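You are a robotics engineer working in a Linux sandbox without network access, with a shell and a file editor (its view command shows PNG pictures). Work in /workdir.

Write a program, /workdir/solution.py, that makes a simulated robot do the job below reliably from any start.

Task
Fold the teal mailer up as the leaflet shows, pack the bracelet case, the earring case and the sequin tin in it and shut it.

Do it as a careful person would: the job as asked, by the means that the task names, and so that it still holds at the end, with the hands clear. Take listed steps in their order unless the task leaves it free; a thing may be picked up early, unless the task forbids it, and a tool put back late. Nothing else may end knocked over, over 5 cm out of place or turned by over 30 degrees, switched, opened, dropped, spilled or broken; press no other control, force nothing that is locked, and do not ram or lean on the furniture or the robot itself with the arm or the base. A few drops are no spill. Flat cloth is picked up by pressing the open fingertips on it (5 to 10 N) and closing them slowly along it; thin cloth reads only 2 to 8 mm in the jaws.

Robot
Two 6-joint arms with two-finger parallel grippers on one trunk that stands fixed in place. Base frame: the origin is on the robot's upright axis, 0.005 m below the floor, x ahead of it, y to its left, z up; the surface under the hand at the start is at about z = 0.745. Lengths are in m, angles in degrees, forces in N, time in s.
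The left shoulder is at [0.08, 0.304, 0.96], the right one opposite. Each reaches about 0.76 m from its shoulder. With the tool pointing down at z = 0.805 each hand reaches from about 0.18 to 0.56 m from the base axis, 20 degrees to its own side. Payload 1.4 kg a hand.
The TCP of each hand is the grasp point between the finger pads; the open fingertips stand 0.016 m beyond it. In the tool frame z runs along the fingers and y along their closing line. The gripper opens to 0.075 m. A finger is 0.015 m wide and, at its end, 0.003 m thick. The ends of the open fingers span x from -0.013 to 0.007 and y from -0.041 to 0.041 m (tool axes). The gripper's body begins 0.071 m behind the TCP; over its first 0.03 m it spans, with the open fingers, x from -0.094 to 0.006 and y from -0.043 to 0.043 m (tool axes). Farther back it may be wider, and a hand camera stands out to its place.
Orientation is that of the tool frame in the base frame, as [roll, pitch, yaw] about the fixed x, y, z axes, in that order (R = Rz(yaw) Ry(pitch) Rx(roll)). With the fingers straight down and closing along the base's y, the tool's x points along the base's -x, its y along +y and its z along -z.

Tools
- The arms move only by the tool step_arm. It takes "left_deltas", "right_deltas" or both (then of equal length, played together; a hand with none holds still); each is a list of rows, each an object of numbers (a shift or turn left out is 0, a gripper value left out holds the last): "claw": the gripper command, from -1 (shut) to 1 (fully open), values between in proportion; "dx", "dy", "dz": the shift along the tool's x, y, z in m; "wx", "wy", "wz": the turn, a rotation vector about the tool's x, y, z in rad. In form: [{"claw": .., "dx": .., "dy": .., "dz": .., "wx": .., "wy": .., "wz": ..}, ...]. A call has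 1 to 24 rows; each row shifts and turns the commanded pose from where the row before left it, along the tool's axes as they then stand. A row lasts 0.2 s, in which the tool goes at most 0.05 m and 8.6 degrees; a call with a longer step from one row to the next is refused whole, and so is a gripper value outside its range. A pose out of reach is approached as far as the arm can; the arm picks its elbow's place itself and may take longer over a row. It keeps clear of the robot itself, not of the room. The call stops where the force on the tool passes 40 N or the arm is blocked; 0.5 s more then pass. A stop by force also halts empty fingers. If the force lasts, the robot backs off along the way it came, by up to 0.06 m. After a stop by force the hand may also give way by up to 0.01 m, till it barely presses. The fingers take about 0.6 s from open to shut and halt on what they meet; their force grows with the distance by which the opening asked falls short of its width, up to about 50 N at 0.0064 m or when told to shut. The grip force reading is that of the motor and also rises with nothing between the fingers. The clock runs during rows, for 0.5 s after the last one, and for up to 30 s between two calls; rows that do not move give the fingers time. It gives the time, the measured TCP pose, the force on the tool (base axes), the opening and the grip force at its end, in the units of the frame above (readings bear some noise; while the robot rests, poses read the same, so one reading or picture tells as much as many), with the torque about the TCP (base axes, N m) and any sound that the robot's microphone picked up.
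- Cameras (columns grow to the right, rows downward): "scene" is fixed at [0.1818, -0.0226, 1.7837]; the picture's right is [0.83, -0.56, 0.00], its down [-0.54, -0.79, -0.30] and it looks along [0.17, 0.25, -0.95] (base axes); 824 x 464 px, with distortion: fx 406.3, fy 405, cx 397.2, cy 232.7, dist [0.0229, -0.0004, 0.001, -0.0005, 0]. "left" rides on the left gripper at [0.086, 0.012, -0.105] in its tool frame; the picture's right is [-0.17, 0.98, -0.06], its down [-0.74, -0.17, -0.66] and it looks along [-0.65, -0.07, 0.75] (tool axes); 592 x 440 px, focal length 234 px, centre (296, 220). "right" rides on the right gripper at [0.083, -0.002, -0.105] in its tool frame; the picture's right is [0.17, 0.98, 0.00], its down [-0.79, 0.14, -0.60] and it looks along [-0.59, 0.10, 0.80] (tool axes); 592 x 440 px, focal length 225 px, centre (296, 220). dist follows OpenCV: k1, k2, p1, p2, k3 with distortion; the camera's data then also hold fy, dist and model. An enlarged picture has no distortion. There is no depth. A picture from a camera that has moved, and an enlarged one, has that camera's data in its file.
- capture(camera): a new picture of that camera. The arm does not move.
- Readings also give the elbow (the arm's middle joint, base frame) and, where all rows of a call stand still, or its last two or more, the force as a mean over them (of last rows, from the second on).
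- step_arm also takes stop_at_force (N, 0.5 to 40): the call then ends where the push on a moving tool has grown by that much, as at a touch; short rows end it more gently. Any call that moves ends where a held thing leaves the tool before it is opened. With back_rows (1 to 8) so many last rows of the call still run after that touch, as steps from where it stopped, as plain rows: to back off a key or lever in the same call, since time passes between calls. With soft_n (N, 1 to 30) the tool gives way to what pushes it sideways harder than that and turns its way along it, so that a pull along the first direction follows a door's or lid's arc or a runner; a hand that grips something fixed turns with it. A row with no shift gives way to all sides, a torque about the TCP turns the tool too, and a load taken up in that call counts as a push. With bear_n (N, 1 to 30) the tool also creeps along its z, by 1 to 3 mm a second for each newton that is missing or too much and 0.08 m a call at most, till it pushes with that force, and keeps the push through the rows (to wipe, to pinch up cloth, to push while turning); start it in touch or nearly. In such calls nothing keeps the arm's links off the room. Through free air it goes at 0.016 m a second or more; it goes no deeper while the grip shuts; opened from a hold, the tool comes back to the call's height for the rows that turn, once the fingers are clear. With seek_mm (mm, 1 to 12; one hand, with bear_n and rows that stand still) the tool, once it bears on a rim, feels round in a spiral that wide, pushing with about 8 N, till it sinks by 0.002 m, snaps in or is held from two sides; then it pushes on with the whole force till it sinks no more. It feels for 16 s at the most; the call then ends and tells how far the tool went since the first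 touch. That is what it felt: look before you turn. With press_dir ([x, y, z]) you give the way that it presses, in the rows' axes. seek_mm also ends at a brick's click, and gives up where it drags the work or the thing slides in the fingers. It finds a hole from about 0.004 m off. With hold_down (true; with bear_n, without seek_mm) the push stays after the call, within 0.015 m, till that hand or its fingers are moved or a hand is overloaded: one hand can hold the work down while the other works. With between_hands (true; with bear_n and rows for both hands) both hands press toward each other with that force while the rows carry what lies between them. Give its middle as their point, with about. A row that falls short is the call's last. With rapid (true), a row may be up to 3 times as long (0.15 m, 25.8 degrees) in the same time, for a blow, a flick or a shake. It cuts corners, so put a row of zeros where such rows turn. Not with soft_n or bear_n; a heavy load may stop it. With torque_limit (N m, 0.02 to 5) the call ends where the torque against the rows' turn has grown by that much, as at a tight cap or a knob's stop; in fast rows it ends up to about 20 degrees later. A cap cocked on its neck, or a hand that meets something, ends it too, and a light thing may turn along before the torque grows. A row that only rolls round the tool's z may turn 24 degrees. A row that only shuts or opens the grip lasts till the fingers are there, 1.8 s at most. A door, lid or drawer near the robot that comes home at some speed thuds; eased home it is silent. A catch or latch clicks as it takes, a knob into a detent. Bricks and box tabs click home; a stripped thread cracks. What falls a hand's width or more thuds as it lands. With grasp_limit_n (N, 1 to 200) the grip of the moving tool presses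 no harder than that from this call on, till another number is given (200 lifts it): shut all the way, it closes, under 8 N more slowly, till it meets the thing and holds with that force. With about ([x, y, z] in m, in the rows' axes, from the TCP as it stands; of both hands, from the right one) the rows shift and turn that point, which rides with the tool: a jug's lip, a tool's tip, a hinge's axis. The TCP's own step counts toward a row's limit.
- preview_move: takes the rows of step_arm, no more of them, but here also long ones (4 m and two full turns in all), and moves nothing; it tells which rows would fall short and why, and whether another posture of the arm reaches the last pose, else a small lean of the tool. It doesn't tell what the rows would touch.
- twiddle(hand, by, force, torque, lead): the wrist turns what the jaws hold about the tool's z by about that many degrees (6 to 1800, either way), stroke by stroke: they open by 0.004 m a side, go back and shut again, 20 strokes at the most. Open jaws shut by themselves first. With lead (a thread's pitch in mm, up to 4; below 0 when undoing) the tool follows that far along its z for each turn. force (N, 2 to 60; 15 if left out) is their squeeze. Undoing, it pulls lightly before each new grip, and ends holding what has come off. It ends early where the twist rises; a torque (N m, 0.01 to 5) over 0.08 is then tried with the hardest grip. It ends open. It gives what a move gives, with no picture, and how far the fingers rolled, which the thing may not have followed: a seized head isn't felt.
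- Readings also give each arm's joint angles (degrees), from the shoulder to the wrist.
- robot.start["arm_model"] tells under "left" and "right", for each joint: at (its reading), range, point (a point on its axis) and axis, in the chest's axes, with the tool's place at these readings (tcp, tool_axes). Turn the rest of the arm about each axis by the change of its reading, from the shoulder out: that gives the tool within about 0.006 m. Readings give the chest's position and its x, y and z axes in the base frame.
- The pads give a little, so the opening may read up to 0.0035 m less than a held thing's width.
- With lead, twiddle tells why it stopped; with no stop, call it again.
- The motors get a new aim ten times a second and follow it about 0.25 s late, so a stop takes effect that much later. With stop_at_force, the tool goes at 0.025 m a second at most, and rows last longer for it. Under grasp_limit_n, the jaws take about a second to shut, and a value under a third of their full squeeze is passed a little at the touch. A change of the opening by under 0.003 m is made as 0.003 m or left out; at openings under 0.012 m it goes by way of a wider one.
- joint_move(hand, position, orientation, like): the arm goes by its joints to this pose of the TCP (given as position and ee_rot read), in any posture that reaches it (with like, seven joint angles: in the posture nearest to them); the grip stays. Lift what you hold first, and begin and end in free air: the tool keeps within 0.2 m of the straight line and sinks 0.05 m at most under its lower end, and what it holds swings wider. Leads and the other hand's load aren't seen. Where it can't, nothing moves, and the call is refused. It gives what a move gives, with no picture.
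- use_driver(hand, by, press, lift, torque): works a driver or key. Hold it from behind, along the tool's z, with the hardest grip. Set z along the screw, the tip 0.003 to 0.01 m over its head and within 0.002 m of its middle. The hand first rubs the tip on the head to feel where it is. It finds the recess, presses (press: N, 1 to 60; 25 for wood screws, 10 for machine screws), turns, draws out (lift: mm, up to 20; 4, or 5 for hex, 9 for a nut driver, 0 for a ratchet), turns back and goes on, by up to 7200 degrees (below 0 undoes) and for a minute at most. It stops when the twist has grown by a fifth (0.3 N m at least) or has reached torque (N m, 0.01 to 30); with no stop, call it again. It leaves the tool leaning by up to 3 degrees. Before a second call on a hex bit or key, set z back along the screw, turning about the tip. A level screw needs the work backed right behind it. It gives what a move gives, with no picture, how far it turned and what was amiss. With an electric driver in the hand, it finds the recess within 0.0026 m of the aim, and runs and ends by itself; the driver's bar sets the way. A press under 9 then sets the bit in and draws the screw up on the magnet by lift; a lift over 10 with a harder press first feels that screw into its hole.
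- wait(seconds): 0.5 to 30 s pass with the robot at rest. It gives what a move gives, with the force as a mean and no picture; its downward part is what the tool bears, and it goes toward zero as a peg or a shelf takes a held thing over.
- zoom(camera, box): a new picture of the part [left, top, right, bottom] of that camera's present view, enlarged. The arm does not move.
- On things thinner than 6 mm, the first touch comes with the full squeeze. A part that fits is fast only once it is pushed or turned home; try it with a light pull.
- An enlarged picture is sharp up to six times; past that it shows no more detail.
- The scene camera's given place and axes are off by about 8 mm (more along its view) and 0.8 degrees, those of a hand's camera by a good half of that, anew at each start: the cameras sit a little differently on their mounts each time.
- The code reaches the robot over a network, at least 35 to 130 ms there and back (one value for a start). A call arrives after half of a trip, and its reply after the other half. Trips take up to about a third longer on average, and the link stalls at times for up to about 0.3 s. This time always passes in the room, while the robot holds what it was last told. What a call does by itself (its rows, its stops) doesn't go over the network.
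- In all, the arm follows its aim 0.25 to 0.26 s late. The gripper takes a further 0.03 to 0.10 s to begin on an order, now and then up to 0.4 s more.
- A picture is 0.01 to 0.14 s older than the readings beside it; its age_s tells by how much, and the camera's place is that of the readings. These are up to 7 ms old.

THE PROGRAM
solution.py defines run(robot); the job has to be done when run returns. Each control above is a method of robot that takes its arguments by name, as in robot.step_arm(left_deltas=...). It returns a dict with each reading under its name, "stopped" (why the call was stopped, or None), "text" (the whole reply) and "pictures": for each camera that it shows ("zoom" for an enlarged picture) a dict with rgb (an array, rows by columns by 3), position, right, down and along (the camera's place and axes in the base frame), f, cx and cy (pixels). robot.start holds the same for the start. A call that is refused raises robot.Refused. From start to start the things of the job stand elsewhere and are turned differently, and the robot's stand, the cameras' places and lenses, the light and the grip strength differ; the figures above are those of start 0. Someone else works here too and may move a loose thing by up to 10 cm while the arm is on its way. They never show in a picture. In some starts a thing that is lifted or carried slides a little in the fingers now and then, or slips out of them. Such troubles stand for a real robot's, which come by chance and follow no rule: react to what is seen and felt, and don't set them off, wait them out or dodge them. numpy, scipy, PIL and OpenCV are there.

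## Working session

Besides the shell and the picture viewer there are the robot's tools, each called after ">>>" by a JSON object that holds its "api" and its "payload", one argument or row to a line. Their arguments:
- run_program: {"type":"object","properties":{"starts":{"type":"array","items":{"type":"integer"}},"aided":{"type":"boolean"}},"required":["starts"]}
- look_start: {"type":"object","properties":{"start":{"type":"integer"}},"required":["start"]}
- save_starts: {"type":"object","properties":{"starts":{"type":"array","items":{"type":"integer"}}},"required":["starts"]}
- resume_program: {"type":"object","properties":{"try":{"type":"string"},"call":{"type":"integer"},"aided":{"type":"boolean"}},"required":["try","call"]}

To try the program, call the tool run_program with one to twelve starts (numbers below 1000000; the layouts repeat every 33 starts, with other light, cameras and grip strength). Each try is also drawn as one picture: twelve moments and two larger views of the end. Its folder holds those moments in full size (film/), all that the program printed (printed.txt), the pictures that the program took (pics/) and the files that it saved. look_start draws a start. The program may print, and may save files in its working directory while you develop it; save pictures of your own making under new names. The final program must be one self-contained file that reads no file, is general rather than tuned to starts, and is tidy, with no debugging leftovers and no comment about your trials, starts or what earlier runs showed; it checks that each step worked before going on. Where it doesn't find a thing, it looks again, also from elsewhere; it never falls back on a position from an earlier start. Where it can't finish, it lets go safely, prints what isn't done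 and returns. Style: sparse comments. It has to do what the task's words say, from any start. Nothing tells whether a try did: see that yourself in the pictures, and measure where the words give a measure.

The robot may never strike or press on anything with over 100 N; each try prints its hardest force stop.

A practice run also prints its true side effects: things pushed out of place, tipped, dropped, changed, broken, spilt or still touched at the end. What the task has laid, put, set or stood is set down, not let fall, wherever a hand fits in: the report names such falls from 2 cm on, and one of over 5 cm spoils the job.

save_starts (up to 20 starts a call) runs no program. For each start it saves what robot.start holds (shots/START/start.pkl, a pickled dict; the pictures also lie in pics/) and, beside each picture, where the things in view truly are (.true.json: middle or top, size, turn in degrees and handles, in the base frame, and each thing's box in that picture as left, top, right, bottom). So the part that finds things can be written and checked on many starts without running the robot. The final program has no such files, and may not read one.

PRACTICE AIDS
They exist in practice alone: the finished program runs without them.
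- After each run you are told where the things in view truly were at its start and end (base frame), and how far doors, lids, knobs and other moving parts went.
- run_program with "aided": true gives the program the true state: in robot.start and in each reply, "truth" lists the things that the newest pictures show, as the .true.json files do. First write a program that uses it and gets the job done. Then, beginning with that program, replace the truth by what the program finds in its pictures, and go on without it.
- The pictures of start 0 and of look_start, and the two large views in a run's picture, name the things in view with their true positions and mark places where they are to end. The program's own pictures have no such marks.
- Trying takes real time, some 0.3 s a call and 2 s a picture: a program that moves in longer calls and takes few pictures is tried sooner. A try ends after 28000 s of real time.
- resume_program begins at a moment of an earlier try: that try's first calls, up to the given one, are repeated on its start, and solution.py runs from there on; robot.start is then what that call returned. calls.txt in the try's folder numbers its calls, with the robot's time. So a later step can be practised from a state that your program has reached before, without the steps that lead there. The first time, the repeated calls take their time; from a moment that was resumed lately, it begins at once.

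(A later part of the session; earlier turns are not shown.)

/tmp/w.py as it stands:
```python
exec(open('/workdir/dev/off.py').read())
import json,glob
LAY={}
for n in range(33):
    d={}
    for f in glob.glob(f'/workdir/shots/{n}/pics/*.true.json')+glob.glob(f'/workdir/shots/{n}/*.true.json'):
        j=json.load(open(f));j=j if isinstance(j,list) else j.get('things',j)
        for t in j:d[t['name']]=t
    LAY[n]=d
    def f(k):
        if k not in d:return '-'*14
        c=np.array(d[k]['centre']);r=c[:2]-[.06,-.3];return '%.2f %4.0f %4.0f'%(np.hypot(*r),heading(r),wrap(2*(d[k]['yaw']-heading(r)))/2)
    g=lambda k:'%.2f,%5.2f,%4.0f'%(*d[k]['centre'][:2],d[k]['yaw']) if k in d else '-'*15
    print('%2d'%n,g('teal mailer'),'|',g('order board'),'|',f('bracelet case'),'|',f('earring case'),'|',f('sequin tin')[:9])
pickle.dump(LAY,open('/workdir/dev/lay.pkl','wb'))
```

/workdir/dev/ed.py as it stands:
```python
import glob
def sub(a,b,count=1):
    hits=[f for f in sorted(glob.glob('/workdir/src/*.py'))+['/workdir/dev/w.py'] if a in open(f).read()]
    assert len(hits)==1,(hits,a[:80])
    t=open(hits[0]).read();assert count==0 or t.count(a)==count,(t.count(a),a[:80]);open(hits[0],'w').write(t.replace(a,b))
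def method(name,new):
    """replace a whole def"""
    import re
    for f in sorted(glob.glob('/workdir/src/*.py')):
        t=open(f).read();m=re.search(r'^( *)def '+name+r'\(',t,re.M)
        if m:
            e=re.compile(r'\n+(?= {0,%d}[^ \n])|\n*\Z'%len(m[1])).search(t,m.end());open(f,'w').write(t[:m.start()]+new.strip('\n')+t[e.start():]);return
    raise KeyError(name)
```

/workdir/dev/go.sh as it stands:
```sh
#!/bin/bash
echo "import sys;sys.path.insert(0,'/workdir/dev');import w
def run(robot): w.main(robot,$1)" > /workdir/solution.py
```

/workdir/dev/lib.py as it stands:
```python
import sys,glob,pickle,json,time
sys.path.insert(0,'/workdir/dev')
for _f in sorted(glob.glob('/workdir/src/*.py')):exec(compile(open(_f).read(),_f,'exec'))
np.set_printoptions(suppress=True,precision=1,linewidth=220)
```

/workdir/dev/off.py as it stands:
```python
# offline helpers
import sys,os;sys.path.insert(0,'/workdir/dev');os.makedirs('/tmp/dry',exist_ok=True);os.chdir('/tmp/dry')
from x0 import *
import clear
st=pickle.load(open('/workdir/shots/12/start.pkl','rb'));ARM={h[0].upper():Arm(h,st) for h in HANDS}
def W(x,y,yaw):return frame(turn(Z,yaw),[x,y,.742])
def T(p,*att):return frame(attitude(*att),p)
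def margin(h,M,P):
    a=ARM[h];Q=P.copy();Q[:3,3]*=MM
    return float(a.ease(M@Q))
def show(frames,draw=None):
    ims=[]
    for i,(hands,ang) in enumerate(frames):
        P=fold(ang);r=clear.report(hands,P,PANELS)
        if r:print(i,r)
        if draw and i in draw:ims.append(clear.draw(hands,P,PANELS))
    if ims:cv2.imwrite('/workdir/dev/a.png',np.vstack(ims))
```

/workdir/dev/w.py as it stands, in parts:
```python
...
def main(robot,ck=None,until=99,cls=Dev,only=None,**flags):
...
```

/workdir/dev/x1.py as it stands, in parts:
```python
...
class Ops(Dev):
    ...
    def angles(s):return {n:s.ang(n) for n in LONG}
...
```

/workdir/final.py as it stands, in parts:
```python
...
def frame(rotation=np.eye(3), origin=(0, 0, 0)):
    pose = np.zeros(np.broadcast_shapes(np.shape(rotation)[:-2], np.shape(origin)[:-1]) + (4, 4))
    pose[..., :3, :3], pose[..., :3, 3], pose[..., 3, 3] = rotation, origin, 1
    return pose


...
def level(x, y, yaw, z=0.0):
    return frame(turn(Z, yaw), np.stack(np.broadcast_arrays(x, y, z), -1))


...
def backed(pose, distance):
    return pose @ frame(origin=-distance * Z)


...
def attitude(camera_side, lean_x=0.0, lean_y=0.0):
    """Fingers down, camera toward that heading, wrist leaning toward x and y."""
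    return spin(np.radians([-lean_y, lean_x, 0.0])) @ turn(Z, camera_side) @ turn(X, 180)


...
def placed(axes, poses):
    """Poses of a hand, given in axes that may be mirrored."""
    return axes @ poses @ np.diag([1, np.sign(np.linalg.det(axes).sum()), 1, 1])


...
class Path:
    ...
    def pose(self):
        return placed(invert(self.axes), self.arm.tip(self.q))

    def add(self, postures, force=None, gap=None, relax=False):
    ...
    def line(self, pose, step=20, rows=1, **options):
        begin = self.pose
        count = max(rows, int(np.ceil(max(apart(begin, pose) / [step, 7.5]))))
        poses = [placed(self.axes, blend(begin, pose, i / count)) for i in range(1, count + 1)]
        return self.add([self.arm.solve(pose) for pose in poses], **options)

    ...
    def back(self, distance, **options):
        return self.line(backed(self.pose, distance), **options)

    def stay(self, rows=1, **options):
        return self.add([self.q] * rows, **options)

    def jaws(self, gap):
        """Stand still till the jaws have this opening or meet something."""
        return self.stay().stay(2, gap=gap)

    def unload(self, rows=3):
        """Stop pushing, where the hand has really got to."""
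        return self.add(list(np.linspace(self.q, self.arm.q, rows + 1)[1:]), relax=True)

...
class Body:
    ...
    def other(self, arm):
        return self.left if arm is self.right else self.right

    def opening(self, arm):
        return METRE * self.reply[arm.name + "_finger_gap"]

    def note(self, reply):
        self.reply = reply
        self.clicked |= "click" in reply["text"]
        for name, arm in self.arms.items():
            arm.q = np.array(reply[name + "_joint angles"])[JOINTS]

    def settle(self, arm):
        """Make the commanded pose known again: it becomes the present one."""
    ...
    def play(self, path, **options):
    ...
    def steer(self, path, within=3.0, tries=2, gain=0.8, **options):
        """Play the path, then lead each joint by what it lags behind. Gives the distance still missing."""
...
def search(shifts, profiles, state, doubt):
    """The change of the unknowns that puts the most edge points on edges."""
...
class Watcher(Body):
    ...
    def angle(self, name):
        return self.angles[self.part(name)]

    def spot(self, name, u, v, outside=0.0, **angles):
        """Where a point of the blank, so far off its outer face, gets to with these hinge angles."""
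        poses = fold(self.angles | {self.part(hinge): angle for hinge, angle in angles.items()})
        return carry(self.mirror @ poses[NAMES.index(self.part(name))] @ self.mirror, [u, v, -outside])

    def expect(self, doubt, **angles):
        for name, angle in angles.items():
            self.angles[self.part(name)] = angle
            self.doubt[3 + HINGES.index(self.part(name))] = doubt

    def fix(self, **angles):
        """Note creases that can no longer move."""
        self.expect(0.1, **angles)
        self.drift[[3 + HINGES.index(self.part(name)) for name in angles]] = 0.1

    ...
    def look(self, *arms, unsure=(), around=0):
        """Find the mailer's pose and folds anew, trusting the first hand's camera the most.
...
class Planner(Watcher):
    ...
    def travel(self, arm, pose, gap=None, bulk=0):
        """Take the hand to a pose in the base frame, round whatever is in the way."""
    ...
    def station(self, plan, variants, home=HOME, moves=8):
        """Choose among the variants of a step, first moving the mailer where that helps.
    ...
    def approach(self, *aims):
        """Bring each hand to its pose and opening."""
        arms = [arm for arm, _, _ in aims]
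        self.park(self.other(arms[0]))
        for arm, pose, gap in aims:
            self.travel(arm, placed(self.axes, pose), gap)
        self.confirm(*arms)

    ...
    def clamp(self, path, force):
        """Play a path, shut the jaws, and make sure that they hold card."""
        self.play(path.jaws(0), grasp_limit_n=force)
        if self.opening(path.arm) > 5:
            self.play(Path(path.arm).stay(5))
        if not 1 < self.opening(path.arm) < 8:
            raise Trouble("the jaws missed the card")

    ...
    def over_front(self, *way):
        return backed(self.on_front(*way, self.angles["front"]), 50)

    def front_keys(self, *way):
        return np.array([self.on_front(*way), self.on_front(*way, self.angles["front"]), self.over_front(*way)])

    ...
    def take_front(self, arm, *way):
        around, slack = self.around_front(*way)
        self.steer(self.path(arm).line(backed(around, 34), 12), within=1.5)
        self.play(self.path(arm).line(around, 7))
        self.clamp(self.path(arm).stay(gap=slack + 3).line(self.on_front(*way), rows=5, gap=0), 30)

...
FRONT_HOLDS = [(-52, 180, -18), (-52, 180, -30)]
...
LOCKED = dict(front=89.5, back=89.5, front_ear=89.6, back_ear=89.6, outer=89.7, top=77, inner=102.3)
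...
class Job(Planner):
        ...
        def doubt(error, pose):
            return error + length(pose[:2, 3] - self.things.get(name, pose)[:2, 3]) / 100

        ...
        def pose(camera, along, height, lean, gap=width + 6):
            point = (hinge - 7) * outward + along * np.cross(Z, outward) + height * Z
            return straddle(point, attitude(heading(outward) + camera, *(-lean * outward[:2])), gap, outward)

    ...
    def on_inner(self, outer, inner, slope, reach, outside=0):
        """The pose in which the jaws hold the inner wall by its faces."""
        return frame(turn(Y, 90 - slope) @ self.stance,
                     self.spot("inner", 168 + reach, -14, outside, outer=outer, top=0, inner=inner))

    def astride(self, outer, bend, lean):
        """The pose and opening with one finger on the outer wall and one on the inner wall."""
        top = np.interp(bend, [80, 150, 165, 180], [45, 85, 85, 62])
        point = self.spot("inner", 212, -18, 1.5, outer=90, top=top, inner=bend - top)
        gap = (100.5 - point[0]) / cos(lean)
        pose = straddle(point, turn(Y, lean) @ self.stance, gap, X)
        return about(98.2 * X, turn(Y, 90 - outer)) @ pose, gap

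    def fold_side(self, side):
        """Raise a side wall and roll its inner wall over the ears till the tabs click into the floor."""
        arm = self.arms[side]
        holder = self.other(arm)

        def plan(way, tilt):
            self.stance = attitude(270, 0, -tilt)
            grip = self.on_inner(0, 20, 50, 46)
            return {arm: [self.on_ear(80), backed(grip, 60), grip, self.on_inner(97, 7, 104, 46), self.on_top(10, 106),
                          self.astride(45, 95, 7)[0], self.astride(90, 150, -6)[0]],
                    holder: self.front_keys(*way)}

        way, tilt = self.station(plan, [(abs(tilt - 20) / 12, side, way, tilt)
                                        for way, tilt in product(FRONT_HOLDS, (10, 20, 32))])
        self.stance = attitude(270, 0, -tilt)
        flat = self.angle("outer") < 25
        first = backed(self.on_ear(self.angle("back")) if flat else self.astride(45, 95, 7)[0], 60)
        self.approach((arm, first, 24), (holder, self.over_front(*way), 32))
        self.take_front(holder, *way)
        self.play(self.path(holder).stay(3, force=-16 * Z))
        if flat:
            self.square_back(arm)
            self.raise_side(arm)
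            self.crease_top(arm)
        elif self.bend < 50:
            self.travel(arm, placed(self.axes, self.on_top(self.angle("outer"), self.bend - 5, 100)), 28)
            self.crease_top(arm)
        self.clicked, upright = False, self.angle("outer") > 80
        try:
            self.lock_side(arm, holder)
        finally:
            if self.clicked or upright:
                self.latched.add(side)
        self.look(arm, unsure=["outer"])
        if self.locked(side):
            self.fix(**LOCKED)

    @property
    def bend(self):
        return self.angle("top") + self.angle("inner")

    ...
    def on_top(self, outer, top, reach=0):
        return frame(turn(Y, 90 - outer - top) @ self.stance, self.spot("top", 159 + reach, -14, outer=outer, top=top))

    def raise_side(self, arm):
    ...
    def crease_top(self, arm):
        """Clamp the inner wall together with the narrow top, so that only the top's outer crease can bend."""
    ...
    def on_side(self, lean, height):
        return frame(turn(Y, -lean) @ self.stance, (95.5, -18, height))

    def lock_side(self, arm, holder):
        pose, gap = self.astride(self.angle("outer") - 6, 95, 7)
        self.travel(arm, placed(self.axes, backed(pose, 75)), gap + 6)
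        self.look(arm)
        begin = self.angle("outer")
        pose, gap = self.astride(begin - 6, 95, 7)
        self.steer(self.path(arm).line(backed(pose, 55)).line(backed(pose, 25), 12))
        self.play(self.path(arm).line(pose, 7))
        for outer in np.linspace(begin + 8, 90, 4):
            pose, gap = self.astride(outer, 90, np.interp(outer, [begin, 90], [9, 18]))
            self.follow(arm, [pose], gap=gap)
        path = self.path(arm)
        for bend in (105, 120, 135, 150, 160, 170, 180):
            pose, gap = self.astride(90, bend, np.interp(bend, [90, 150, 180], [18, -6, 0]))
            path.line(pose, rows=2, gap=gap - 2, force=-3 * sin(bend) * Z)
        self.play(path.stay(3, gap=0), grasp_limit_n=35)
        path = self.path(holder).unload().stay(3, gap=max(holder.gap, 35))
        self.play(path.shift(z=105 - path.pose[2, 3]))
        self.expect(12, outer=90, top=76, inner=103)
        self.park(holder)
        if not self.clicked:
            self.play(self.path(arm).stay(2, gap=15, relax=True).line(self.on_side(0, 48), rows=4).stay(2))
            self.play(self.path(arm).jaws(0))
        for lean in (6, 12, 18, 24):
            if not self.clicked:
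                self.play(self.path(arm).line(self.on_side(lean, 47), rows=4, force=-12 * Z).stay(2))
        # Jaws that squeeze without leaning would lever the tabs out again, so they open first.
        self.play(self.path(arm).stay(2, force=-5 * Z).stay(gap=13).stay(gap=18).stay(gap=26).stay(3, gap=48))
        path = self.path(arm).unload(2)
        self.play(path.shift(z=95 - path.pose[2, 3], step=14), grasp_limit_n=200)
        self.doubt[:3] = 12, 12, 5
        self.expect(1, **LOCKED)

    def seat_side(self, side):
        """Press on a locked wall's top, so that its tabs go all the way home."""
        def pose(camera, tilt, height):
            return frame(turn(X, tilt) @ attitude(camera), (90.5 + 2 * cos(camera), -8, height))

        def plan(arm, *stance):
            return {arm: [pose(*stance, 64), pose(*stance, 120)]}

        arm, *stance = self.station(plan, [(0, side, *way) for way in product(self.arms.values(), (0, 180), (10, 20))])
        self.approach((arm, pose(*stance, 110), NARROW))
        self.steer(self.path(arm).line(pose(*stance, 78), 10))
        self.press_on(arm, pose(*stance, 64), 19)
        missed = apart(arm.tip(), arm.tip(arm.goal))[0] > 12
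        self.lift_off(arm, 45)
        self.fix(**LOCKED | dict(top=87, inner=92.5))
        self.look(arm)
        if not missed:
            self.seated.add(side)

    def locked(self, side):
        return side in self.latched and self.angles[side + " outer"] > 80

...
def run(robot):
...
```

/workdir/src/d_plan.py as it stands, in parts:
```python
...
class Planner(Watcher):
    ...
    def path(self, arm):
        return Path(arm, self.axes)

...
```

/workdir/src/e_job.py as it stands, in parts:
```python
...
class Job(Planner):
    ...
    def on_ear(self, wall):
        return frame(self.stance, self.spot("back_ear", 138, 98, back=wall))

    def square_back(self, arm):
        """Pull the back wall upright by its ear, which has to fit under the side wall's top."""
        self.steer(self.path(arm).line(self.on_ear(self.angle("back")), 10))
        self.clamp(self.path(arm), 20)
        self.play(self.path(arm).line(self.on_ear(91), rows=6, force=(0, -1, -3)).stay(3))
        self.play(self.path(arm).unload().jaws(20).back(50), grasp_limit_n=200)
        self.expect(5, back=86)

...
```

```bash
cd /workdir && cat > dev/lk.py <<'E'
"""lk.py run...: back wall before/after squaring, calls from the last look to the click"""
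import sys,glob,re
for r in sys.argv[1:]:
  for d in sorted(glob.glob(f'/workdir/runs/{r}_*')):
    try:t=open(d+'/log.txt').read()
    except FileNotFoundError:continue
    o=[]
    for a in (12,13):
        m=re.search(r'^\[%d\].*?(?=^\[|^DONE|\Z)'%a,t,re.S|re.M)
        if not m:continue
        s='';last=0
        for l in m[0].split('\n'):
            n=re.match(r'  #(\d+) ',l)
            if not n:continue
            if 'click' in l:s+=f' click+{int(n[1])-last}'
            elif '|' in l:
                last=int(n[1]);l=l.split('|')[0];b=re.search(r' B=(\d+)',l);s+=' B'+b[1] if b else ''
                tp=re.search(r' %st=(\d+)'%'RL'[a-12],l)
                if tp and int(tp[1])>30:s+='/t'+tp[1]
        o.append(s)
    print(d.split('/')[-1],' ||'.join(o))
E
python3 dev/lk.py 124 129 132
```

```text
124_start103  B77 B77 B77/t45 click+15 B88/t77 || B88 B88 B89/t52 click+12 B89/t84
124_start33  B83 B83 B84/t51 click+14 B88/t79 || B88 B88 B89/t51 click+13 B89/t83
124_start35  B78/t55 click+16 B88/t76 || B89/t49 click+13 B89/t80
124_start36  B81 B81 B82/t53 click+13 B88/t80 || B88 B88 B89/t53 click+14 B89/t80
124_start38  B79/t48 click+14 B88/t78 || B88 B88 B88/t55 click+14 B89/t84
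124_start39  B77 B77 B79/t52 click+15 B88/t81 || B88 B88 B89/t53 click+14 B89/t81
124_start40  B82 B82 B82/t52 click+14 B88/t81 || B88 B88 B89/t55 click+14 B89/t81
124_start41  B77 B77 B79/t46 click+14 B88/t79 || B88 B88 B88/t52 click+14 B89/t84
124_start43  B77 B77 B79/t52 click+13 B88/t79 || B88 B88 B89/t53 click+13 B89/t82
124_start54  B80 B80 B80/t53 click+14 B88/t81 || B88 B88/t52 B88/t52/t52 B88/t52 click+13 B89/t85
124_start61  B80 B80 B82/t51 click+13 B88/t80 || B88 B88 B88/t50 click+14 B89/t83
124_start63  B82 B82 B82 B82 B83/t54 click+13 B88/t81 || B88 B88 B89/t53 click+13 B89/t84
129_start34  B83 B82 B82/t53 click+13 B88/t80 || B88 B88 B89/t55 click+13 B89/t82
129_start42  B82/t51 click+13 B88/t80 || B88 B88 B89/t51 click+12 B89/t82
129_start43  B80 B80 B81/t54 click+14 B88/t81 || B88 B88 B88/t53 click+14 B89/t81
129_start44  B80 B80 B81/t54 click+13 B88/t80 || B88 B88 B89/t53 click+14 B89/t83
129_start45  B76 B76 B78/t54 click+15 B88/t82 || B88 B88 B88/t54 click+13 B89/t83
129_start46  B79 B78 B80/t56 click+14 B88/t81 || B88 B88 B89/t53 click+14 B89/t80
129_start47  B79 B79 B81/t54 click+13 B88/t82 || B88 B88 B88/t54 click+13 B89/t84
129_start48  B78 B78 B79/t52 click+14 B88/t79 || B89/t51 click+13 B89/t81
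129_start49  B79/t53 click+15 B88/t80 || B88/t52 click+13 B89/t80
129_start57  B78 B78 B80/t49 click+14 B88/t79 || B88 B88 B88/t48 click+14 B89/t84
129_start61  B82 B81 B83/t54 click+14 B88/t84 || B88 B88 B88/t51 click+14 B89/t84
129_start63  B78 B78 B78/t52 click+14 B88/t80 || B88 B88 B88/t54 click+14 B89/t87
132_start220  B78 B78 B80/t53 click+26 B88/t81 || B88 B88 B88/t54 click+24 B89/t83
```

```bash
cd /workdir && cat > /tmp/e.py <<'E'
exec(open('/workdir/dev/ed.py').read())
sub('''        self.play(self.path(arm).line(self.on_ear(91), rows=6, force=(0, -1, -3)).stay(3))
''','''        self.steer(self.path(arm).line(self.on_ear(93), rows=6, force=(0, -2, -6)).stay(2), within=2, tries=3)
''')
E
python3 /tmp/e.py; sed -n 29,55p src/d_plan.py; sed -n 310,354p src/e_job.py; grep -n "back_ear\|back ear" src/b_model.py; bash dev/go.sh "ck='132_start220/ck12.pkl',until=13,STOP=False,TRACE=('square_back',)"
```

```text
    def mirror(self):
        return np.diag([SIGN[self.side], 1.0, 1, 1])

    @property
    def axes(self):
        return self.box @ self.mirror

    def part(self, name):
        return name if name in PANELS else f"{self.side} {name.replace('_', ' ')}"

    def angle(self, name):
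        return self.angles[self.part(name)]

    def spot(self, name, u, v, outside=0.0, **angles):
        """Where a point of the blank, so far off its outer face, gets to with these hinge angles."""
        poses = fold(self.angles | {self.part(hinge): angle for hinge, angle in angles.items()})
        return carry(self.mirror @ poses[NAMES.index(self.part(name))] @ self.mirror, [u, v, -outside])

    def expect(self, doubt, **angles):
        for name, angle in angles.items():
            self.angles[self.part(name)] = angle
            self.doubt[3 + HINGES.index(self.part(name))] = doubt

    def fix(self, **angles):
        """Note creases that can no longer move."""
        self.expect(0.1, **angles)
        self.drift[[3 + HINGES.index(self.part(name)) for name in angles]] = 0.1
    def fold_ear(self, side, end):
        """Turn an ear in, with the other hand holding the far outer wall down."""
        arm = self.arms[side]
        holder = self.other(arm)

        def entry(pose, skew):
            begin = self.angle(end + "_ear")
            return moved(pose(begin), 33, 28, 65) if end == "back" else pose(begin, None, 60, skew)

        def plan(hold, _, pose, skew):
            keys = [pose(angle) for angle in np.linspace(self.angle(end + "_ear") + skew, 160, 6)]
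            keys += [self.off_back_ear()] * (end == "back")
            return {arm: [entry(pose, skew), *keys], holder: [hold, moved(hold, z=60)]}

        variants = [(0, side, *hold, self.on_back_ear, 0) for hold in HOLDS[:2]]
        if end == "front":
            variants = [((skew + lean - 15) / 16, side, *hold, partial(self.on_front_ear, lean), skew)
                        for hold, lean, skew in product(HOLDS[:2], (15, 30), (0, 14, 28, 40))]
        hold, gap, pose, skew = self.station(plan, variants)
        self.approach((arm, entry(pose, skew), NARROW if end == "back" else 45), (holder, moved(hold, z=60), gap))
        self.press_on(holder, hold, 22)
        self.push_back_ear(arm) if end == "back" else self.turn_front_ear(arm, pose, skew)
        self.expect(12, **{end + "_ear": 84})
        self.lift_off(holder, 50)
        self.look(arm, holder, unsure=[end + "_ear"])

    def on_back_ear(self, angle):
        marks = [0, 30, 66, 84, 100, 118, 160]
        stance = [np.interp(angle, marks, values) for values in (
            [-90, -92, -100, -78, -42, -18, -5], [40, 41, 36, 26, 25, 25, 25], [-8, -16, -38, -40, -34, -26, -24])]
        wall = np.interp(angle, [0, 40], [self.angle("back"), 83])
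        return frame(attitude(*stance), self.spot("back_ear", 140.3, 75.5, 6, back_ear=angle, back=wall))

    def off_back_ear(self):
        return moved(self.on_back_ear(65), 30, -20, 80)

    def push_back_ear(self, arm):
        pose, begin = self.on_back_ear, self.angle("back_ear")
        self.steer(self.path(arm).line(moved(pose(begin), 8, 28, 3), 12))
        self.follow(arm, map(pose, [*np.linspace(begin + 5, 158, int((158 - begin) / 15)), 158]), limit=23)
        path = self.path(arm)
        for angle in (140, 125, 110, 98, 88, 78, 65):
            path.line(pose(angle), rows=2, relax=True)
        self.play(path.line(self.off_back_ear()))

30:                ("back ear", "back", 95.3, ear),
```

>>> {"api": "resume_program", "payload": {
  "try": "132_start220",
  "call": 360,
  "aided": true
}}

```text
start 220: the program ran to its end; ended at 849 s after 88 calls; force stops 0; side effects: none; picture: runs/133_start220/film.png
truly, at the start (base frame, m): teal mailer middle [0.428, 0.252, 0.741], turned -101.0 degrees; bracelet case middle [0.55, -0.058, 0.757], turned 6.0 degrees; teal mailer inside top [0.432, 0.252, 0.743], turned -101.0 degrees; earring case middle [0.449, -0.055, 0.757], turned 164.0 degrees; sequin tin middle [0.362, -0.089, 0.757], turned 165.0 degrees; teal mailer front wall middle [0.337, 0.269, 0.741], turned to 0.0 degrees (shut 90.0, open 0.0); teal mailer right front ear middle [0.316, 0.149, 0.741], turned to -0.0 degrees (shut 90.0, open 0.0); teal mailer right outer wall middle [0.404, 0.124, 0.741], turned to 0.0 degrees (shut 90.0, open 0.0); teal mailer right inner wall middle [0.392, 0.056, 0.741], turned to 0.0 degrees (shut 90.0, open 0.0); teal mailer right wall top middle [0.398, 0.09, 0.741],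 turned to 0.0 degrees (shut 90.0, open 0.0); teal mailer left front ear middle [0.36, 0.389, 0.741], turned to -0.0 degrees (shut 90.0, open 0.0); teal mailer back wall middle [0.52, 0.235, 0.741], turned to -0.0 degrees (shut 90.0, open 0.0); teal mailer left outer wall middle [0.452, 0.38, 0.741], turned to 0.0 degrees (shut 90.0, open 0.0); teal mailer right back ear middle [0.496, 0.115, 0.741], turned to 0.0 degrees (shut 90.0, open 0.0); order board middle [0.484, -0.078, 0.744], turned -92.0 degrees; teal mailer left wall top middle [0.458, 0.414, 0.741], turned to 0.0 degrees (shut 90.0, open 0.0)
truly, at the end (base frame, m): teal mailer middle [0.365, 0.256, 0.741], turned -52.0 degrees; bracelet case middle [0.55, -0.058, 0.757], turned 6.0 degrees; teal mailer inside top [0.368, 0.258, 0.743], turned -52.0 degrees; earring case middle [0.449, -0.055, 0.757], turned 164.0 degrees; sequin tin middle [0.362, -0.089, 0.757], turned 165.0 degrees; teal mailer left lid wing middle [0.355, 0.39, 0.864], turned to 0.1 degrees (shut 90.0, open 0.0); teal mailer left inner wall middle [0.242, 0.41, 0.754], turned to 22.8 degrees (shut 90.0, open 0.0); teal mailer tuck flap middle [0.431, 0.309, 0.949], turned to 18.1 degrees (shut 90.0, open 0.0); teal mailer left back ear middle [0.331, 0.355, 0.772], turned to 81.2 degrees (shut 90.0, open 0.0); teal mailer left wall top middle [0.262, 0.385, 0.741], turned to 0.9 degrees (shut 90.0, open 0.0); teal mailer lid middle [0.424, 0.303, 0.863], turned to -9.5 degrees (shut 90.0, open 0.0); teal mailer left outer wall middle [0.284, 0.358, 0.741], turned to 0.0 degrees (shut 90.0, open 0.0); teal mailer left front ear middle [0.276, 0.311, 0.773], turned to 82.8 degrees (shut 90.0, open 0.0); teal mailer back wall middle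 [0.414, 0.295, 0.773], turned to 87.9 degrees (shut 90.0, open 0.0); order board middle [0.484, -0.078, 0.744], turned -92.0 degrees; teal mailer front wall middle [0.316, 0.217, 0.773], turned to 87.8 degrees (shut 90.0, open 0.0)
truly, parts that move: teal mailer front wall turns from 90 (shut) to 0 (open) degrees: 0 at the start, 0 to 151.4 on the way, 87.8 at the end; teal mailer right front ear turns from 90 (shut) to 0 (open) degrees: -0 at the start, -37.8 to 154.4 on the way, 89.5 at the end; teal mailer right outer wall turns from 90 (shut) to 0 (open) degrees: 0 at the start, 0 to 90.4 on the way, 89.6 at the end; teal mailer right inner wall turns from 90 (shut) to 0 (open) degrees: 0 at the start, -1.9 to 110.7 on the way, 99.1 at the end; teal mailer right wall top turns from 90 (shut) to 0 (open) degrees: 0 at the start, -1.1 to 100.6 on the way, 80.1 at the end; teal mailer left front ear turns from 90 (shut) to 0 (open) degrees: -0 at the start, -37.8 to 154.8 on the way, 82.8 at the end; teal mailer back wall turns from 90 (shut) to 0 (open) degrees: -0 at the start, -0.3 to 156.6 on the way, 87.9 at the end; teal mailer left outer wall turns from 90 (shut) to 0 (open) degrees: 0 at the start, -0.1 to 2.3 on the way, 0 at the end
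```

```bash
cd /workdir && sed -E 's/ (Lbe|Lfe|Lt|Li)=[-0-9]+//g' runs/133_start220/log.txt | cut -c1-170
```

```text
[12] lock the right wall #360 t=0 real=0
  station 36>13 L368,247,-51
  #363 381,213,741 y-78 B=78 F=85 L=-9 Rbe=82 Rfe=83 |440,0.98 e2,-1,-0 Lt-5 Li+5
  #372 362,251,741 y-51 B=78 F=89 L=-9 Rbe=82 Rfe=83 |413,0.93 e1,-2,-0 Lt-6 Li+5
  station 9 r 32
  #379 362,251,741 y-51 F=89 Rbe=82 Rfe=83 Ri=23 |621,0.94 e0,0,-0 Lt-5
    ~386 square_back r [99 30 48] lag [0 1 3] g24 F [ 2 -7  1] 361,250,741 y-51 B=78 F=90 Rbe=82 Rfe=83 Ri=23
    ~388 square_back r [100  28  39] lag [ 1 -1 -6] g24 F [ 0  0 -1] 361,250,741 y-51 B=78 F=90 Rbe=82 Rfe=83 Ri=23
    ~390 clamp r [97 26 49] lag [-1 -2  4] g2 F [ 0  1 -1] 362,250,741 y-51 B=78 F=90 Rbe=89 Rfe=83 Ri=23
    ~392 square_back r [93 12 35] lag [-5 -5  1] g2 F [-1  5  7] 362,250,741 y-51 B=92 F=90 Rbe=89 Rfe=83 Ri=23
    ~394 square_back r [98 13 35] lag [-1 -5  1] g2 F [ 1 -8  7] 362,250,741 y-51 B=92 F=90 Rbe=89 Rfe=83 Ri=23
    ~396 square_back r [98 13 35] lag [-1 -4  0] g2 F [  2 -13   9] 362,250,741 y-51 B=92 F=90 Rbe=89 Rfe=83 Ri=23
    ~398 square_back r [ 97 -13  74] lag [-1  0 -3] g20 F [-3  9  0] 362,250,741 y-51 F=90 Rbe=82 Rfe=83 Ri=23
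  #415 365,251,741 y-51 F=89 Rbe=82 Rfe=86 Ri=17 Ro=43 Rt=-1 |504,0.96 e1,-1,0 Lt-5
  #430 370,254,741 y-51 B=84 F=88 Rfe=83 Ri=14 Ro=27 Rt=52 |525,0.98 e1,0,0 Lt-5 Li+6 Rt+5 Ri-5
  #443 !! heard: click, click
  #448 365,256,741 y-52 B=88 F=88 L=-10 Rbe=90 Rfe=90 Ri=99 Ro=90 Rt=80 T=18 |585,0.92 e1,-1,1 Lt-7 Li+5
DONE #448 t=849 real=351
```

```bash
cd /workdir && cat > solution.py <<'E'
def run(robot):
    s=robot.start;print({k:s[k] for k in('right_position','right_ee_rot','right_force','right_finger_gap')})
    T={}
    for c in('scene','right','left'):T|={t['name']:t for t in robot.capture(camera=c)['truth']}
    print({k[12:]:[v[j] for j in v if 'turn' in j or 'angle' in j][:1] for k,v in T.items() if k.startswith('teal')})
E
```

```text
(no output)
```

>>> {"api": "resume_program", "payload": {
  "try": "131_start220",
  "call": 428,
  "aided": true
}}

```text
start 220: the program ran to its end; ended at 826 s after 3 calls; force stops 0; side effects: mailer right side is still touched; mailer right inner is still touched; picture: runs/134_start220/film.png
truly, at the start (base frame, m): teal mailer middle [0.428, 0.252, 0.741], turned -101.0 degrees; bracelet case middle [0.55, -0.058, 0.757], turned 6.0 degrees; teal mailer inside top [0.432, 0.252, 0.743], turned -101.0 degrees; earring case middle [0.449, -0.055, 0.757], turned 164.0 degrees; sequin tin middle [0.362, -0.089, 0.757], turned 165.0 degrees; teal mailer front wall middle [0.337, 0.269, 0.741], turned to 0.0 degrees (shut 90.0, open 0.0); teal mailer right front ear middle [0.316, 0.149, 0.741], turned to -0.0 degrees (shut 90.0, open 0.0); teal mailer right outer wall middle [0.404, 0.124, 0.741], turned to 0.0 degrees (shut 90.0, open 0.0); teal mailer right inner wall middle [0.392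, 0.056, 0.741], turned to 0.0 degrees (shut 90.0, open 0.0); teal mailer right wall top middle [0.398, 0.09, 0.741], turned to 0.0 degrees (shut 90.0, open 0.0); teal mailer left front ear middle [0.36, 0.389, 0.741], turned to -0.0 degrees (shut 90.0, open 0.0); teal mailer back wall middle [0.52, 0.235, 0.741], turned to -0.0 degrees (shut 90.0, open 0.0); teal mailer left outer wall middle [0.452, 0.38, 0.741], turned to 0.0 degrees (shut 90.0, open 0.0); teal mailer right back ear middle [0.496, 0.115, 0.741], turned to 0.0 degrees (shut 90.0, open 0.0); order board middle [0.484, -0.078, 0.744], turned -92.0 degrees; teal mailer left wall top middle [0.458, 0.414, 0.741], turned to 0.0 degrees (shut 90.0, open 0.0)
truly, at the end (base frame, m): teal mailer middle [0.381, 0.222, 0.741], turned -43.0 degrees; bracelet case middle [0.55, -0.058, 0.757], turned 6.0 degrees; teal mailer inside top [0.384, 0.224, 0.743], turned -43.0 degrees; earring case middle [0.449, -0.055, 0.757], turned 164.0 degrees; sequin tin middle [0.362, -0.089, 0.757], turned 165.0 degrees; teal mailer right wall top middle [0.45, 0.157, 0.805], turned to 74.9 degrees (shut 90.0, open 0.0); teal mailer right front ear middle [0.427, 0.131, 0.772], turned to 90.0 degrees (shut 90.0, open 0.0); teal mailer right inner wall middle [0.448, 0.159, 0.775], turned to 105.3 degrees (shut 90.0, open 0.0); teal mailer right outer wall middle [0.453, 0.154, 0.773], turned to 90.4 degrees (shut 90.0, open 0.0); teal mailer right back ear middle [0.476, 0.184, 0.775], turned to 90.1 degrees (shut 90.0, open 0.0); teal mailer front wall middle [0.339, 0.176, 0.773], turned to 88.0 degrees (shut 90.0, open 0.0); teal mailer right lid wing middle [0.521, 0.209, 0.862], turned to 0.2 degrees (shut 90.0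, open 0.0); teal mailer back wall middle [0.426, 0.269, 0.773], turned to 83.3 degrees (shut 90.0, open 0.0); teal mailer lid middle [0.441, 0.285, 0.861], turned to -10.6 degrees (shut 90.0, open 0.0); teal mailer left front ear middle [0.285, 0.263, 0.772], turned to 82.7 degrees (shut 90.0, open 0.0); teal mailer left back ear middle [0.335, 0.317, 0.774], turned to 81.4 degrees (shut 90.0, open 0.0)
truly, parts that move: teal mailer front wall turns from 90 (shut) to 0 (open) degrees: 0 at the start, 0 to 152.8 on the way, 88 at the end; teal mailer right front ear turns from 90 (shut) to 0 (open) degrees: -0 at the start, -43.3 to 154.2 on the way, 90 at the end; teal mailer right outer wall turns from 90 (shut) to 0 (open) degrees: 0 at the start, 0 to 90.5 on the way, 90.4 at the end; teal mailer right inner wall turns from 90 (shut) to 0 (open) degrees: 0 at the start, -2.1 to 123 on the way, 105.3 at the end; teal mailer right wall top turns from 90 (shut) to 0 (open) degrees: 0 at the start, -0.9 to 101.3 on the way, 74.9 at the end; teal mailer left front ear turns from 90 (shut) to 0 (open) degrees: -0 at the start, -43.3 to 153.9 on the way, 82.7 at the end; teal mailer back wall turns from 90 (shut) to 0 (open) degrees: -0 at the start, -0.3 to 157.9 on the way, 83.3 at the end; teal mailer left outer wall turns from 90 (shut) to 0 (open) degrees: 0 at the start, -0.1 to 2.2 on the way, 0.3 at the end
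{'right_position': [0.4288, 0.1436, 0.7997], 'right_ee_rot': [-157.0, 30.0, -121.3], 'right_force': [1.3, -1.7, 12.4], 'right_finger_gap': 0.015}
{'': [], 'inside': [], 'right wall top': [], 'right front ear': [], 'right inner wall': [], 'right outer wall': [], 'right back ear': [], 'front wall': [], 'right lid wing': [], 'back wall': [], 'lid': [], 'left front ear': [], 'left back ear': []}
```

```bash
cd /workdir && cp final.py solution.py && sed -n 77,124p src/d_plan.py && grep -n "^LOCKED\|^FRONT_HOLDS\|^RIVALS" -A1 src/*.py | cut -c1-200 && cat > /tmp/e.py <<'E'
exec(open('/workdir/dev/ed.py').read())
method('fold_side','''
    def fold_side(self, side):
        """Raise a side wall and roll its inner wall over the ears till the tabs click into the floor."""
        arm, self.side = self.arms[side], side
        holder = self.other(arm)
        braced = self.angle("outer") >= 25 and self.bend >= 50 and not self.latched and len(self.failed) % 3 > 0
        self.brace_back(arm, holder) if braced else self.prepare_side(arm, holder)
        self.clicked, upright = False, self.angle("outer") > 80
        try:
            self.lock_side(arm, holder, braced)
        finally:
            if self.clicked or upright:
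                self.latched.add(side)
        self.look(arm, unsure=["outer"])
        if self.locked(side):
            self.fix(**LOCKED)

    def prepare_side(self, arm, holder):
        """Hold the mailer by its front wall, and crease the side wall where it is not creased yet."""
        def plan(way, tilt):
            self.stance = attitude(270, 0, -tilt)
            grip = self.on_inner(0, 20, 50, 46)
            return {arm: [self.on_ear(80), backed(grip, 60), grip, self.on_inner(97, 7, 104, 46), self.on_top(10, 106),
                          self.astride(45, 95, 7)[0], self.astride(90, 150, -6)[0]],
                    holder: self.front_keys(*way)}

        way, tilt = self.station(plan, [(abs(tilt - 20) / 12, arm.name, way, tilt)
                                        for way, tilt in product(FRONT_HOLDS, SIDE_TILTS)])
        self.stance = attitude(270, 0, -tilt)
        flat = self.angle("outer") < 25
        first = backed(self.on_ear(self.angle("back")) if flat else self.astride(45, 95, 7)[0], 60)
        self.approach((arm, first, 24), (holder, self.over_front(*way), 32))
        self.take_front(holder, *way)
        self.play(self.path(holder).stay(3, force=-16 * Z))
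        if flat:
            self.square_back(arm, self.on_ear)
            self.play(self.path(arm).unload().jaws(20).back(50), grasp_limit_n=200)
            self.raise_side(arm)
            self.crease_top(arm)
        elif self.bend < 50:
            self.travel(arm, placed(self.axes, self.on_top(self.angle("outer"), self.bend - 5, 100)), 28)
            self.crease_top(arm)

    def brace_back(self, arm, holder):
        """Hold the mailer by the far back ear, so that the back wall stays upright."""
        def on_far_ear(tilt, wall):
            point = self.spot("back_ear", 138, 98, back=wall, back_ear=self.angles[holder.name + " back ear"])
            return frame(attitude(270, 0, -tilt), point * [-1, 1, 1])

        def plan(tilt, hold):
            self.stance = attitude(270, 0, -tilt)
            return {arm: [self.astride(45, 95, 7)[0], self.astride(90, 150, -6)[0], self.on_side(15, 47)],
                    holder: [hold(90), backed(hold(80), 60)]}

        tilt, hold = self.station(plan, [(abs(tilt - 20) / 12, arm.name, tilt, partial(on_far_ear, far_tilt))
                                         for tilt, far_tilt in product(SIDE_TILTS, (20, 32, 42))])
        self.stance = attitude(270, 0, -tilt)
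        self.approach((arm, backed(self.astride(45, 95, 7)[0], 60), 24),
                      (holder, backed(hold(self.angle("back")), 60), 24))
        self.square_back(holder, hold)
        self.play(self.path(holder).stay(3, force=-11 * Z))
''')
method('square_back','''
    def square_back(self, arm, pose):
        """Pull the back wall upright by an ear, since its ears have to fit under the side walls' tops."""
        self.steer(self.path(arm).line(pose(self.angle("back")), 10))
        self.clamp(self.path(arm), 20)
        self.steer(self.path(arm).line(pose(93), rows=6, force=(0, -2, -6)).stay(2))
        self.expect(5, back=86)
''')
sub('def lock_side(self, arm, holder):','def lock_side(self, arm, holder, braced):')
sub('''        self.play(path.stay(3, gap=0), grasp_limit_n=35)
''','''        self.play(path.stay(3, gap=0), grasp_limit_n=35)
        if braced:
            self.rock_side(arm, (5, 10, 15))
''')
sub('''        if not self.clicked:
            self.play(self.path(arm).stay(2, gap=15, relax=True).line(self.on_side(0, 48), rows=4).stay(2))
            self.play(self.path(arm).jaws(0))
        for lean in (6, 12, 18, 24):
            if not self.clicked:
                self.play(self.path(arm).line(self.on_side(lean, 47), rows=4, force=-12 * Z).stay(2))
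''','''        self.rock_side(arm, (6, 12, 18, 24))
''')
sub('''    def seat_side(self, side):
''','''    def rock_side(self, arm, leans):
        """Squeeze the doubled wall and lean inward, which draws the tabs down into their slots."""
        if not self.clicked:
            self.play(self.path(arm).stay(2, gap=15, relax=True).line(self.on_side(0, 48), rows=4).stay(2))
            self.play(self.path(arm).jaws(0))
        for lean in leans:
            if not self.clicked:
                self.play(self.path(arm).line(self.on_side(lean, 47), rows=4, force=-12 * Z).stay(2))

    def seat_side(self, side):
''')
import re
t=open('/workdir/src/e_job.py').read();t=re.sub(r'^(FRONT_HOLDS.*\n)',r'\1SIDE_TILTS = 10, 20, 32\n',t,flags=re.M);open('/workdir/src/e_job.py','w').write(t)
E
python3 /tmp/e.py; sed -n 1,26p src/e_job.py; cat dev/go.sh
```

```text
    def look(self, *arms, unsure=(), around=0):
        """Find the mailer's pose and folds anew, trusting the first hand's camera the most.

        For hinges that may stand at any angle, the hands first get out of the scene camera's way.
        """
        views = [self.hand_view(arm, doubt) for arm, doubt in zip(arms, [(0.5, 0.15), (1.5, 0.4)])]
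        if unsure:
            self.stand_clear(*arms)
        area = carry(self.box, skin(self.angles))[:, None] + around * COMPASS[::3]
        views.append(self.scene_view(area.reshape(-1, 3)))
        fit = self.explain(views, unsure, 90 if around else 40)
        if fit.share < 0.45:
            raise Trouble("the mailer is not where it was")
        self.box, self.angles, self.doubt = fit.box, fit.angles, fit.doubt
        self.towable |= self.angles["front"] > 20.5
        return fit

    def explain(self, views, unsure, span):
        """The best fit, trying other places for the mailer and other angles for hinges that look wrong."""
        doubt = np.hypot(self.doubt, self.drift)
        best = Fit(views, self.box, self.angles, doubt)
        rough = find_mailer(views[-1], self.box, self.angles, place_of(self.box)[2] + np.arange(-span, span + 1, 5))
        if rough is not None and np.any(apart(rough, best.box) > [8, 5]):
            best = max(best, Fit(views, rough, self.angles, doubt), key=lambda fit: fit.score)
        # The tuck flap is mostly seen edge on, and may then look wrong at any angle.
        steady = (self.drift[3:] < 1) | (np.array([*self.angles.values()]) < 12) | np.isin(HINGES, "tuck")
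        urge = np.where(np.isin(HINGES, [*map(self.part, unsure)]), 1000.0, -1000 * steady)
        for _ in range(len(unsure) + 2):
            index = np.argmax(best.suspicion + urge)
            if best.suspicion[index] + urge[index] < 12:
                break
            hinge, reluctance = HINGES[index], 0.04 if urge[index] > 0 else 14 / doubt[3 + index] ** 2
            urge[index] = -1000
            states = [[angle] for angle in range(-15, 111, 25) if abs(angle - best.angles[hinge]) > 10]
            if hinge.endswith("outer"):
                states = WALL_STATES
            elif hinge == "lid" and "tuck" in unsure:
                states = list(product(range(-15, 111, 25), (-15, 20, 55, 88)))
            doubt[3 + index:3 + index + len(states[0])] = 10
            rivals = [Fit(views, best.box, best.angles | dict(zip(HINGES[index:], state)), doubt) for state in states]
            best = max(best, *rivals,
                       key=lambda fit: fit.score - reluctance * abs(fit.angles[hinge] - self.angles[hinge]))
        return best


# ---------------------------------------------------------------- planning

HAND = slice(2 * len(FINGER) + len(PALM))
src/e_job.py:12:FRONT_HOLDS = [(-52, 180, -18), (-52, 180, -30)]
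src/e_job.py-13-# Each thing's place in the mailer, and the hand's camera side, tilt to the front and range of leans there.
--
src/e_job.py:19:LOCKED = dict(front=89.5, back=89.5, front_ear=89.6, back_ear=89.6, outer=89.7, top=77, inner=102.3)
src/e_job.py-20-SPARE = 22


# --------------------------------------------------------------------- job

SIDEWAYS = (380, 180, 5)
# Views of the blank for calibration: roll, lean ahead and aside, distance ahead, height.
OUTLOOKS = [(-80, -10, 0, 0, 100), (-30, -30, 20, 40, 130), (0, 0, 0, -20, 85), (30, -25, -20, 80, 120),
            (80, -15, 0, 0, 100)]
# Poses and openings in which a hand holds the left outer wall down.
HOLDS = [(frame(attitude(180, -28), (-135, -14, 2)), 70), (frame(attitude(0, -5, -3), (-148, 26, 2)), 50),
         (frame(attitude(180, -25), (-146, 31, 2)), 38)]
FRONT_HOLDS = [(-52, 180, -18), (-52, 180, -30)]
SIDE_TILTS = 10, 20, 32
# Each thing's place in the mailer, and the hand's camera side, tilt to the front and range of leans there.
SLOTS = {
    "bracelet case": (0, 30, 0, 20, (8, 24)),
    "earring case": (31, -20, 270, 0, (12, 22)),
    "sequin tin": (-32, -20, 270, 0, (12, 22)),
}
LOCKED = dict(front=89.5, back=89.5, front_ear=89.6, back_ear=89.6, outer=89.7, top=77, inner=102.3)
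SPARE = 22
TUCK_LINE = -51
SWUNG, TUCKED = 116, 120
# From here the lid's front edge stands out against the table.
BEHIND_LID = frame(attitude(0, 35), (30, 120, 105))

#!/bin/bash
echo "import sys;sys.path.insert(0,'/workdir/dev');import w
def run(robot): w.main(robot,$1)" > /workdir/solution.py
```

```bash
cd /workdir && cat > dev/graft.py <<'E'
"""resume an unaided try with the calibration of a checkpoint from the same start"""
import w
from w import *
def go(robot,ck,place,angles,until,first_failed=1,**flags):
    class G(Dev):
        began=False
        def attempt(s,name,work,done,hinges):
            if not s.began:
                s.began=True;s.note(robot.start)
                for a in s.arms.values():s.settle(a);a.gap=s.opening(a)
                s.box=level(*place,s.box[2,3]);s.angles|=angles;s.side='right';s.doubt[:3]=12,12,6
                s.look(unsure=hinges,around=60)
                def again():
                    s.failed=s.failed or [None]*first_failed;work()
                return super().attempt(name,again,done,hinges)
            return super().attempt(name,work,done,hinges)
    w.main(robot,ck=ck,until=until,cls=G,**flags)
E
cat > solution.py <<'E'
import sys;sys.path.insert(0,'/workdir/dev');import graft
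def run(robot): graft.go(robot,'132_start220/ck12.pkl',(378,220,-44),{'right outer':51,'right top':32,'right inner':71,'back':83,'front':88},13,STOP=False,TRACE=('square_back','rock_side'))
E
```

```text
(no output)
```

>>> {"api": "resume_program", "payload": {
  "try": "131_start220",
  "call": 433,
  "aided": true
}}

```text
start 220: the program ran to its end; ended at 1016 s after 121 calls; force stops 0; side effects: none; picture: runs/135_start220/film.png
truly, at the start (base frame, m): teal mailer middle [0.428, 0.252, 0.741], turned -101.0 degrees; bracelet case middle [0.55, -0.058, 0.757], turned 6.0 degrees; teal mailer inside top [0.432, 0.252, 0.743], turned -101.0 degrees; earring case middle [0.449, -0.055, 0.757], turned 164.0 degrees; sequin tin middle [0.362, -0.089, 0.757], turned 165.0 degrees; teal mailer front wall middle [0.337, 0.269, 0.741], turned to 0.0 degrees (shut 90.0, open 0.0); teal mailer right front ear middle [0.316, 0.149, 0.741], turned to -0.0 degrees (shut 90.0, open 0.0); teal mailer right outer wall middle [0.404, 0.124, 0.741], turned to 0.0 degrees (shut 90.0, open 0.0); teal mailer right inner wall middle [0.392, 0.056, 0.741], turned to 0.0 degrees (shut 90.0, open 0.0); teal mailer right wall top middle [0.398, 0.09, 0.741], turned to 0.0 degrees (shut 90.0, open 0.0); teal mailer left front ear middle [0.36, 0.389, 0.741], turned to -0.0 degrees (shut 90.0, open 0.0); teal mailer back wall middle [0.52, 0.235, 0.741], turned to -0.0 degrees (shut 90.0, open 0.0); teal mailer left outer wall middle [0.452, 0.38, 0.741], turned to 0.0 degrees (shut 90.0, open 0.0); teal mailer right back ear middle [0.496, 0.115, 0.741], turned to 0.0 degrees (shut 90.0, open 0.0); order board middle [0.484, -0.078, 0.744], turned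 -92.0 degrees; teal mailer left wall top middle [0.458, 0.414, 0.741], turned to 0.0 degrees (shut 90.0, open 0.0)
truly, at the end (base frame, m): teal mailer middle [0.405, 0.153, 0.741], turned -72.0 degrees; bracelet case middle [0.55, -0.058, 0.757], turned 6.0 degrees; teal mailer inside top [0.409, 0.154, 0.743], turned -72.0 degrees; earring case middle [0.449, -0.055, 0.757], turned 164.0 degrees; sequin tin middle [0.362, -0.089, 0.757], turned 165.0 degrees; teal mailer left inner wall middle [0.345, 0.34, 0.754], turned to 23.8 degrees (shut 90.0, open 0.0); teal mailer left lid wing middle [0.44, 0.28, 0.864], turned to -1.3 degrees (shut 90.0, open 0.0); teal mailer left wall top middle [0.354, 0.31, 0.741], turned to 0.5 degrees (shut 90.0, open 0.0); order board middle [0.484, -0.078, 0.744], turned -92.0 degrees; teal mailer left outer wall middle [0.365, 0.277, 0.741], turned to -0.0 degrees (shut 90.0, open 0.0); teal mailer left back ear middle [0.407, 0.258, 0.771], turned to 81.3 degrees (shut 90.0, open 0.0); teal mailer left front ear middle [0.341, 0.236, 0.772], turned to 81.9 degrees (shut 90.0, open 0.0); teal mailer right front ear middle [0.401, 0.052, 0.772], turned to 89.6 degrees (shut 90.0, open 0.0); teal mailer right wall top middle [0.434, 0.062, 0.805], turned to 76.4 degrees (shut 90.0, open 0.0); teal mailer tuck flap middle [0.481, 0.177, 0.95], turned to 17.4 degrees (shut 90.0, open 0.0); teal mailer right outer wall middle [0.435, 0.059, 0.773], turned to 89.7 degrees (shut 90.0, open 0.0)
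truly, parts that move: teal mailer front wall turns from 90 (shut) to 0 (open) degrees: 0 at the start, 0 to 90.6 on the way, 89.2 at the end; teal mailer right front ear turns from 90 (shut) to 0 (open) degrees: -0 at the start, -0 to 90.1 on the way, 89.6 at the end; teal mailer right outer wall turns from 90 (shut) to 0 (open) degrees: 0 at the start, 0 to 90.4 on the way, 89.7 at the end; teal mailer right inner wall turns from 90 (shut) to 0 (open) degrees: 0 at the start, 0 to 120.6 on the way, 102.8 at the end; teal mailer right wall top turns from 90 (shut) to 0 (open) degrees: 0 at the start, 0 to 79.7 on the way, 76.4 at the end; teal mailer left front ear turns from 90 (shut) to 0 (open) degrees: -0 at the start, -0 to 82.7 on the way, 81.9 at the end; teal mailer back wall turns from 90 (shut) to 0 (open) degrees: -0 at the start, -0 to 92.2 on the way, 90.9 at the end; teal mailer left outer wall turns from 90 (shut) to 0 (open) degrees: 0 at the start, 0 to 1 on the way, -0 at the end
```

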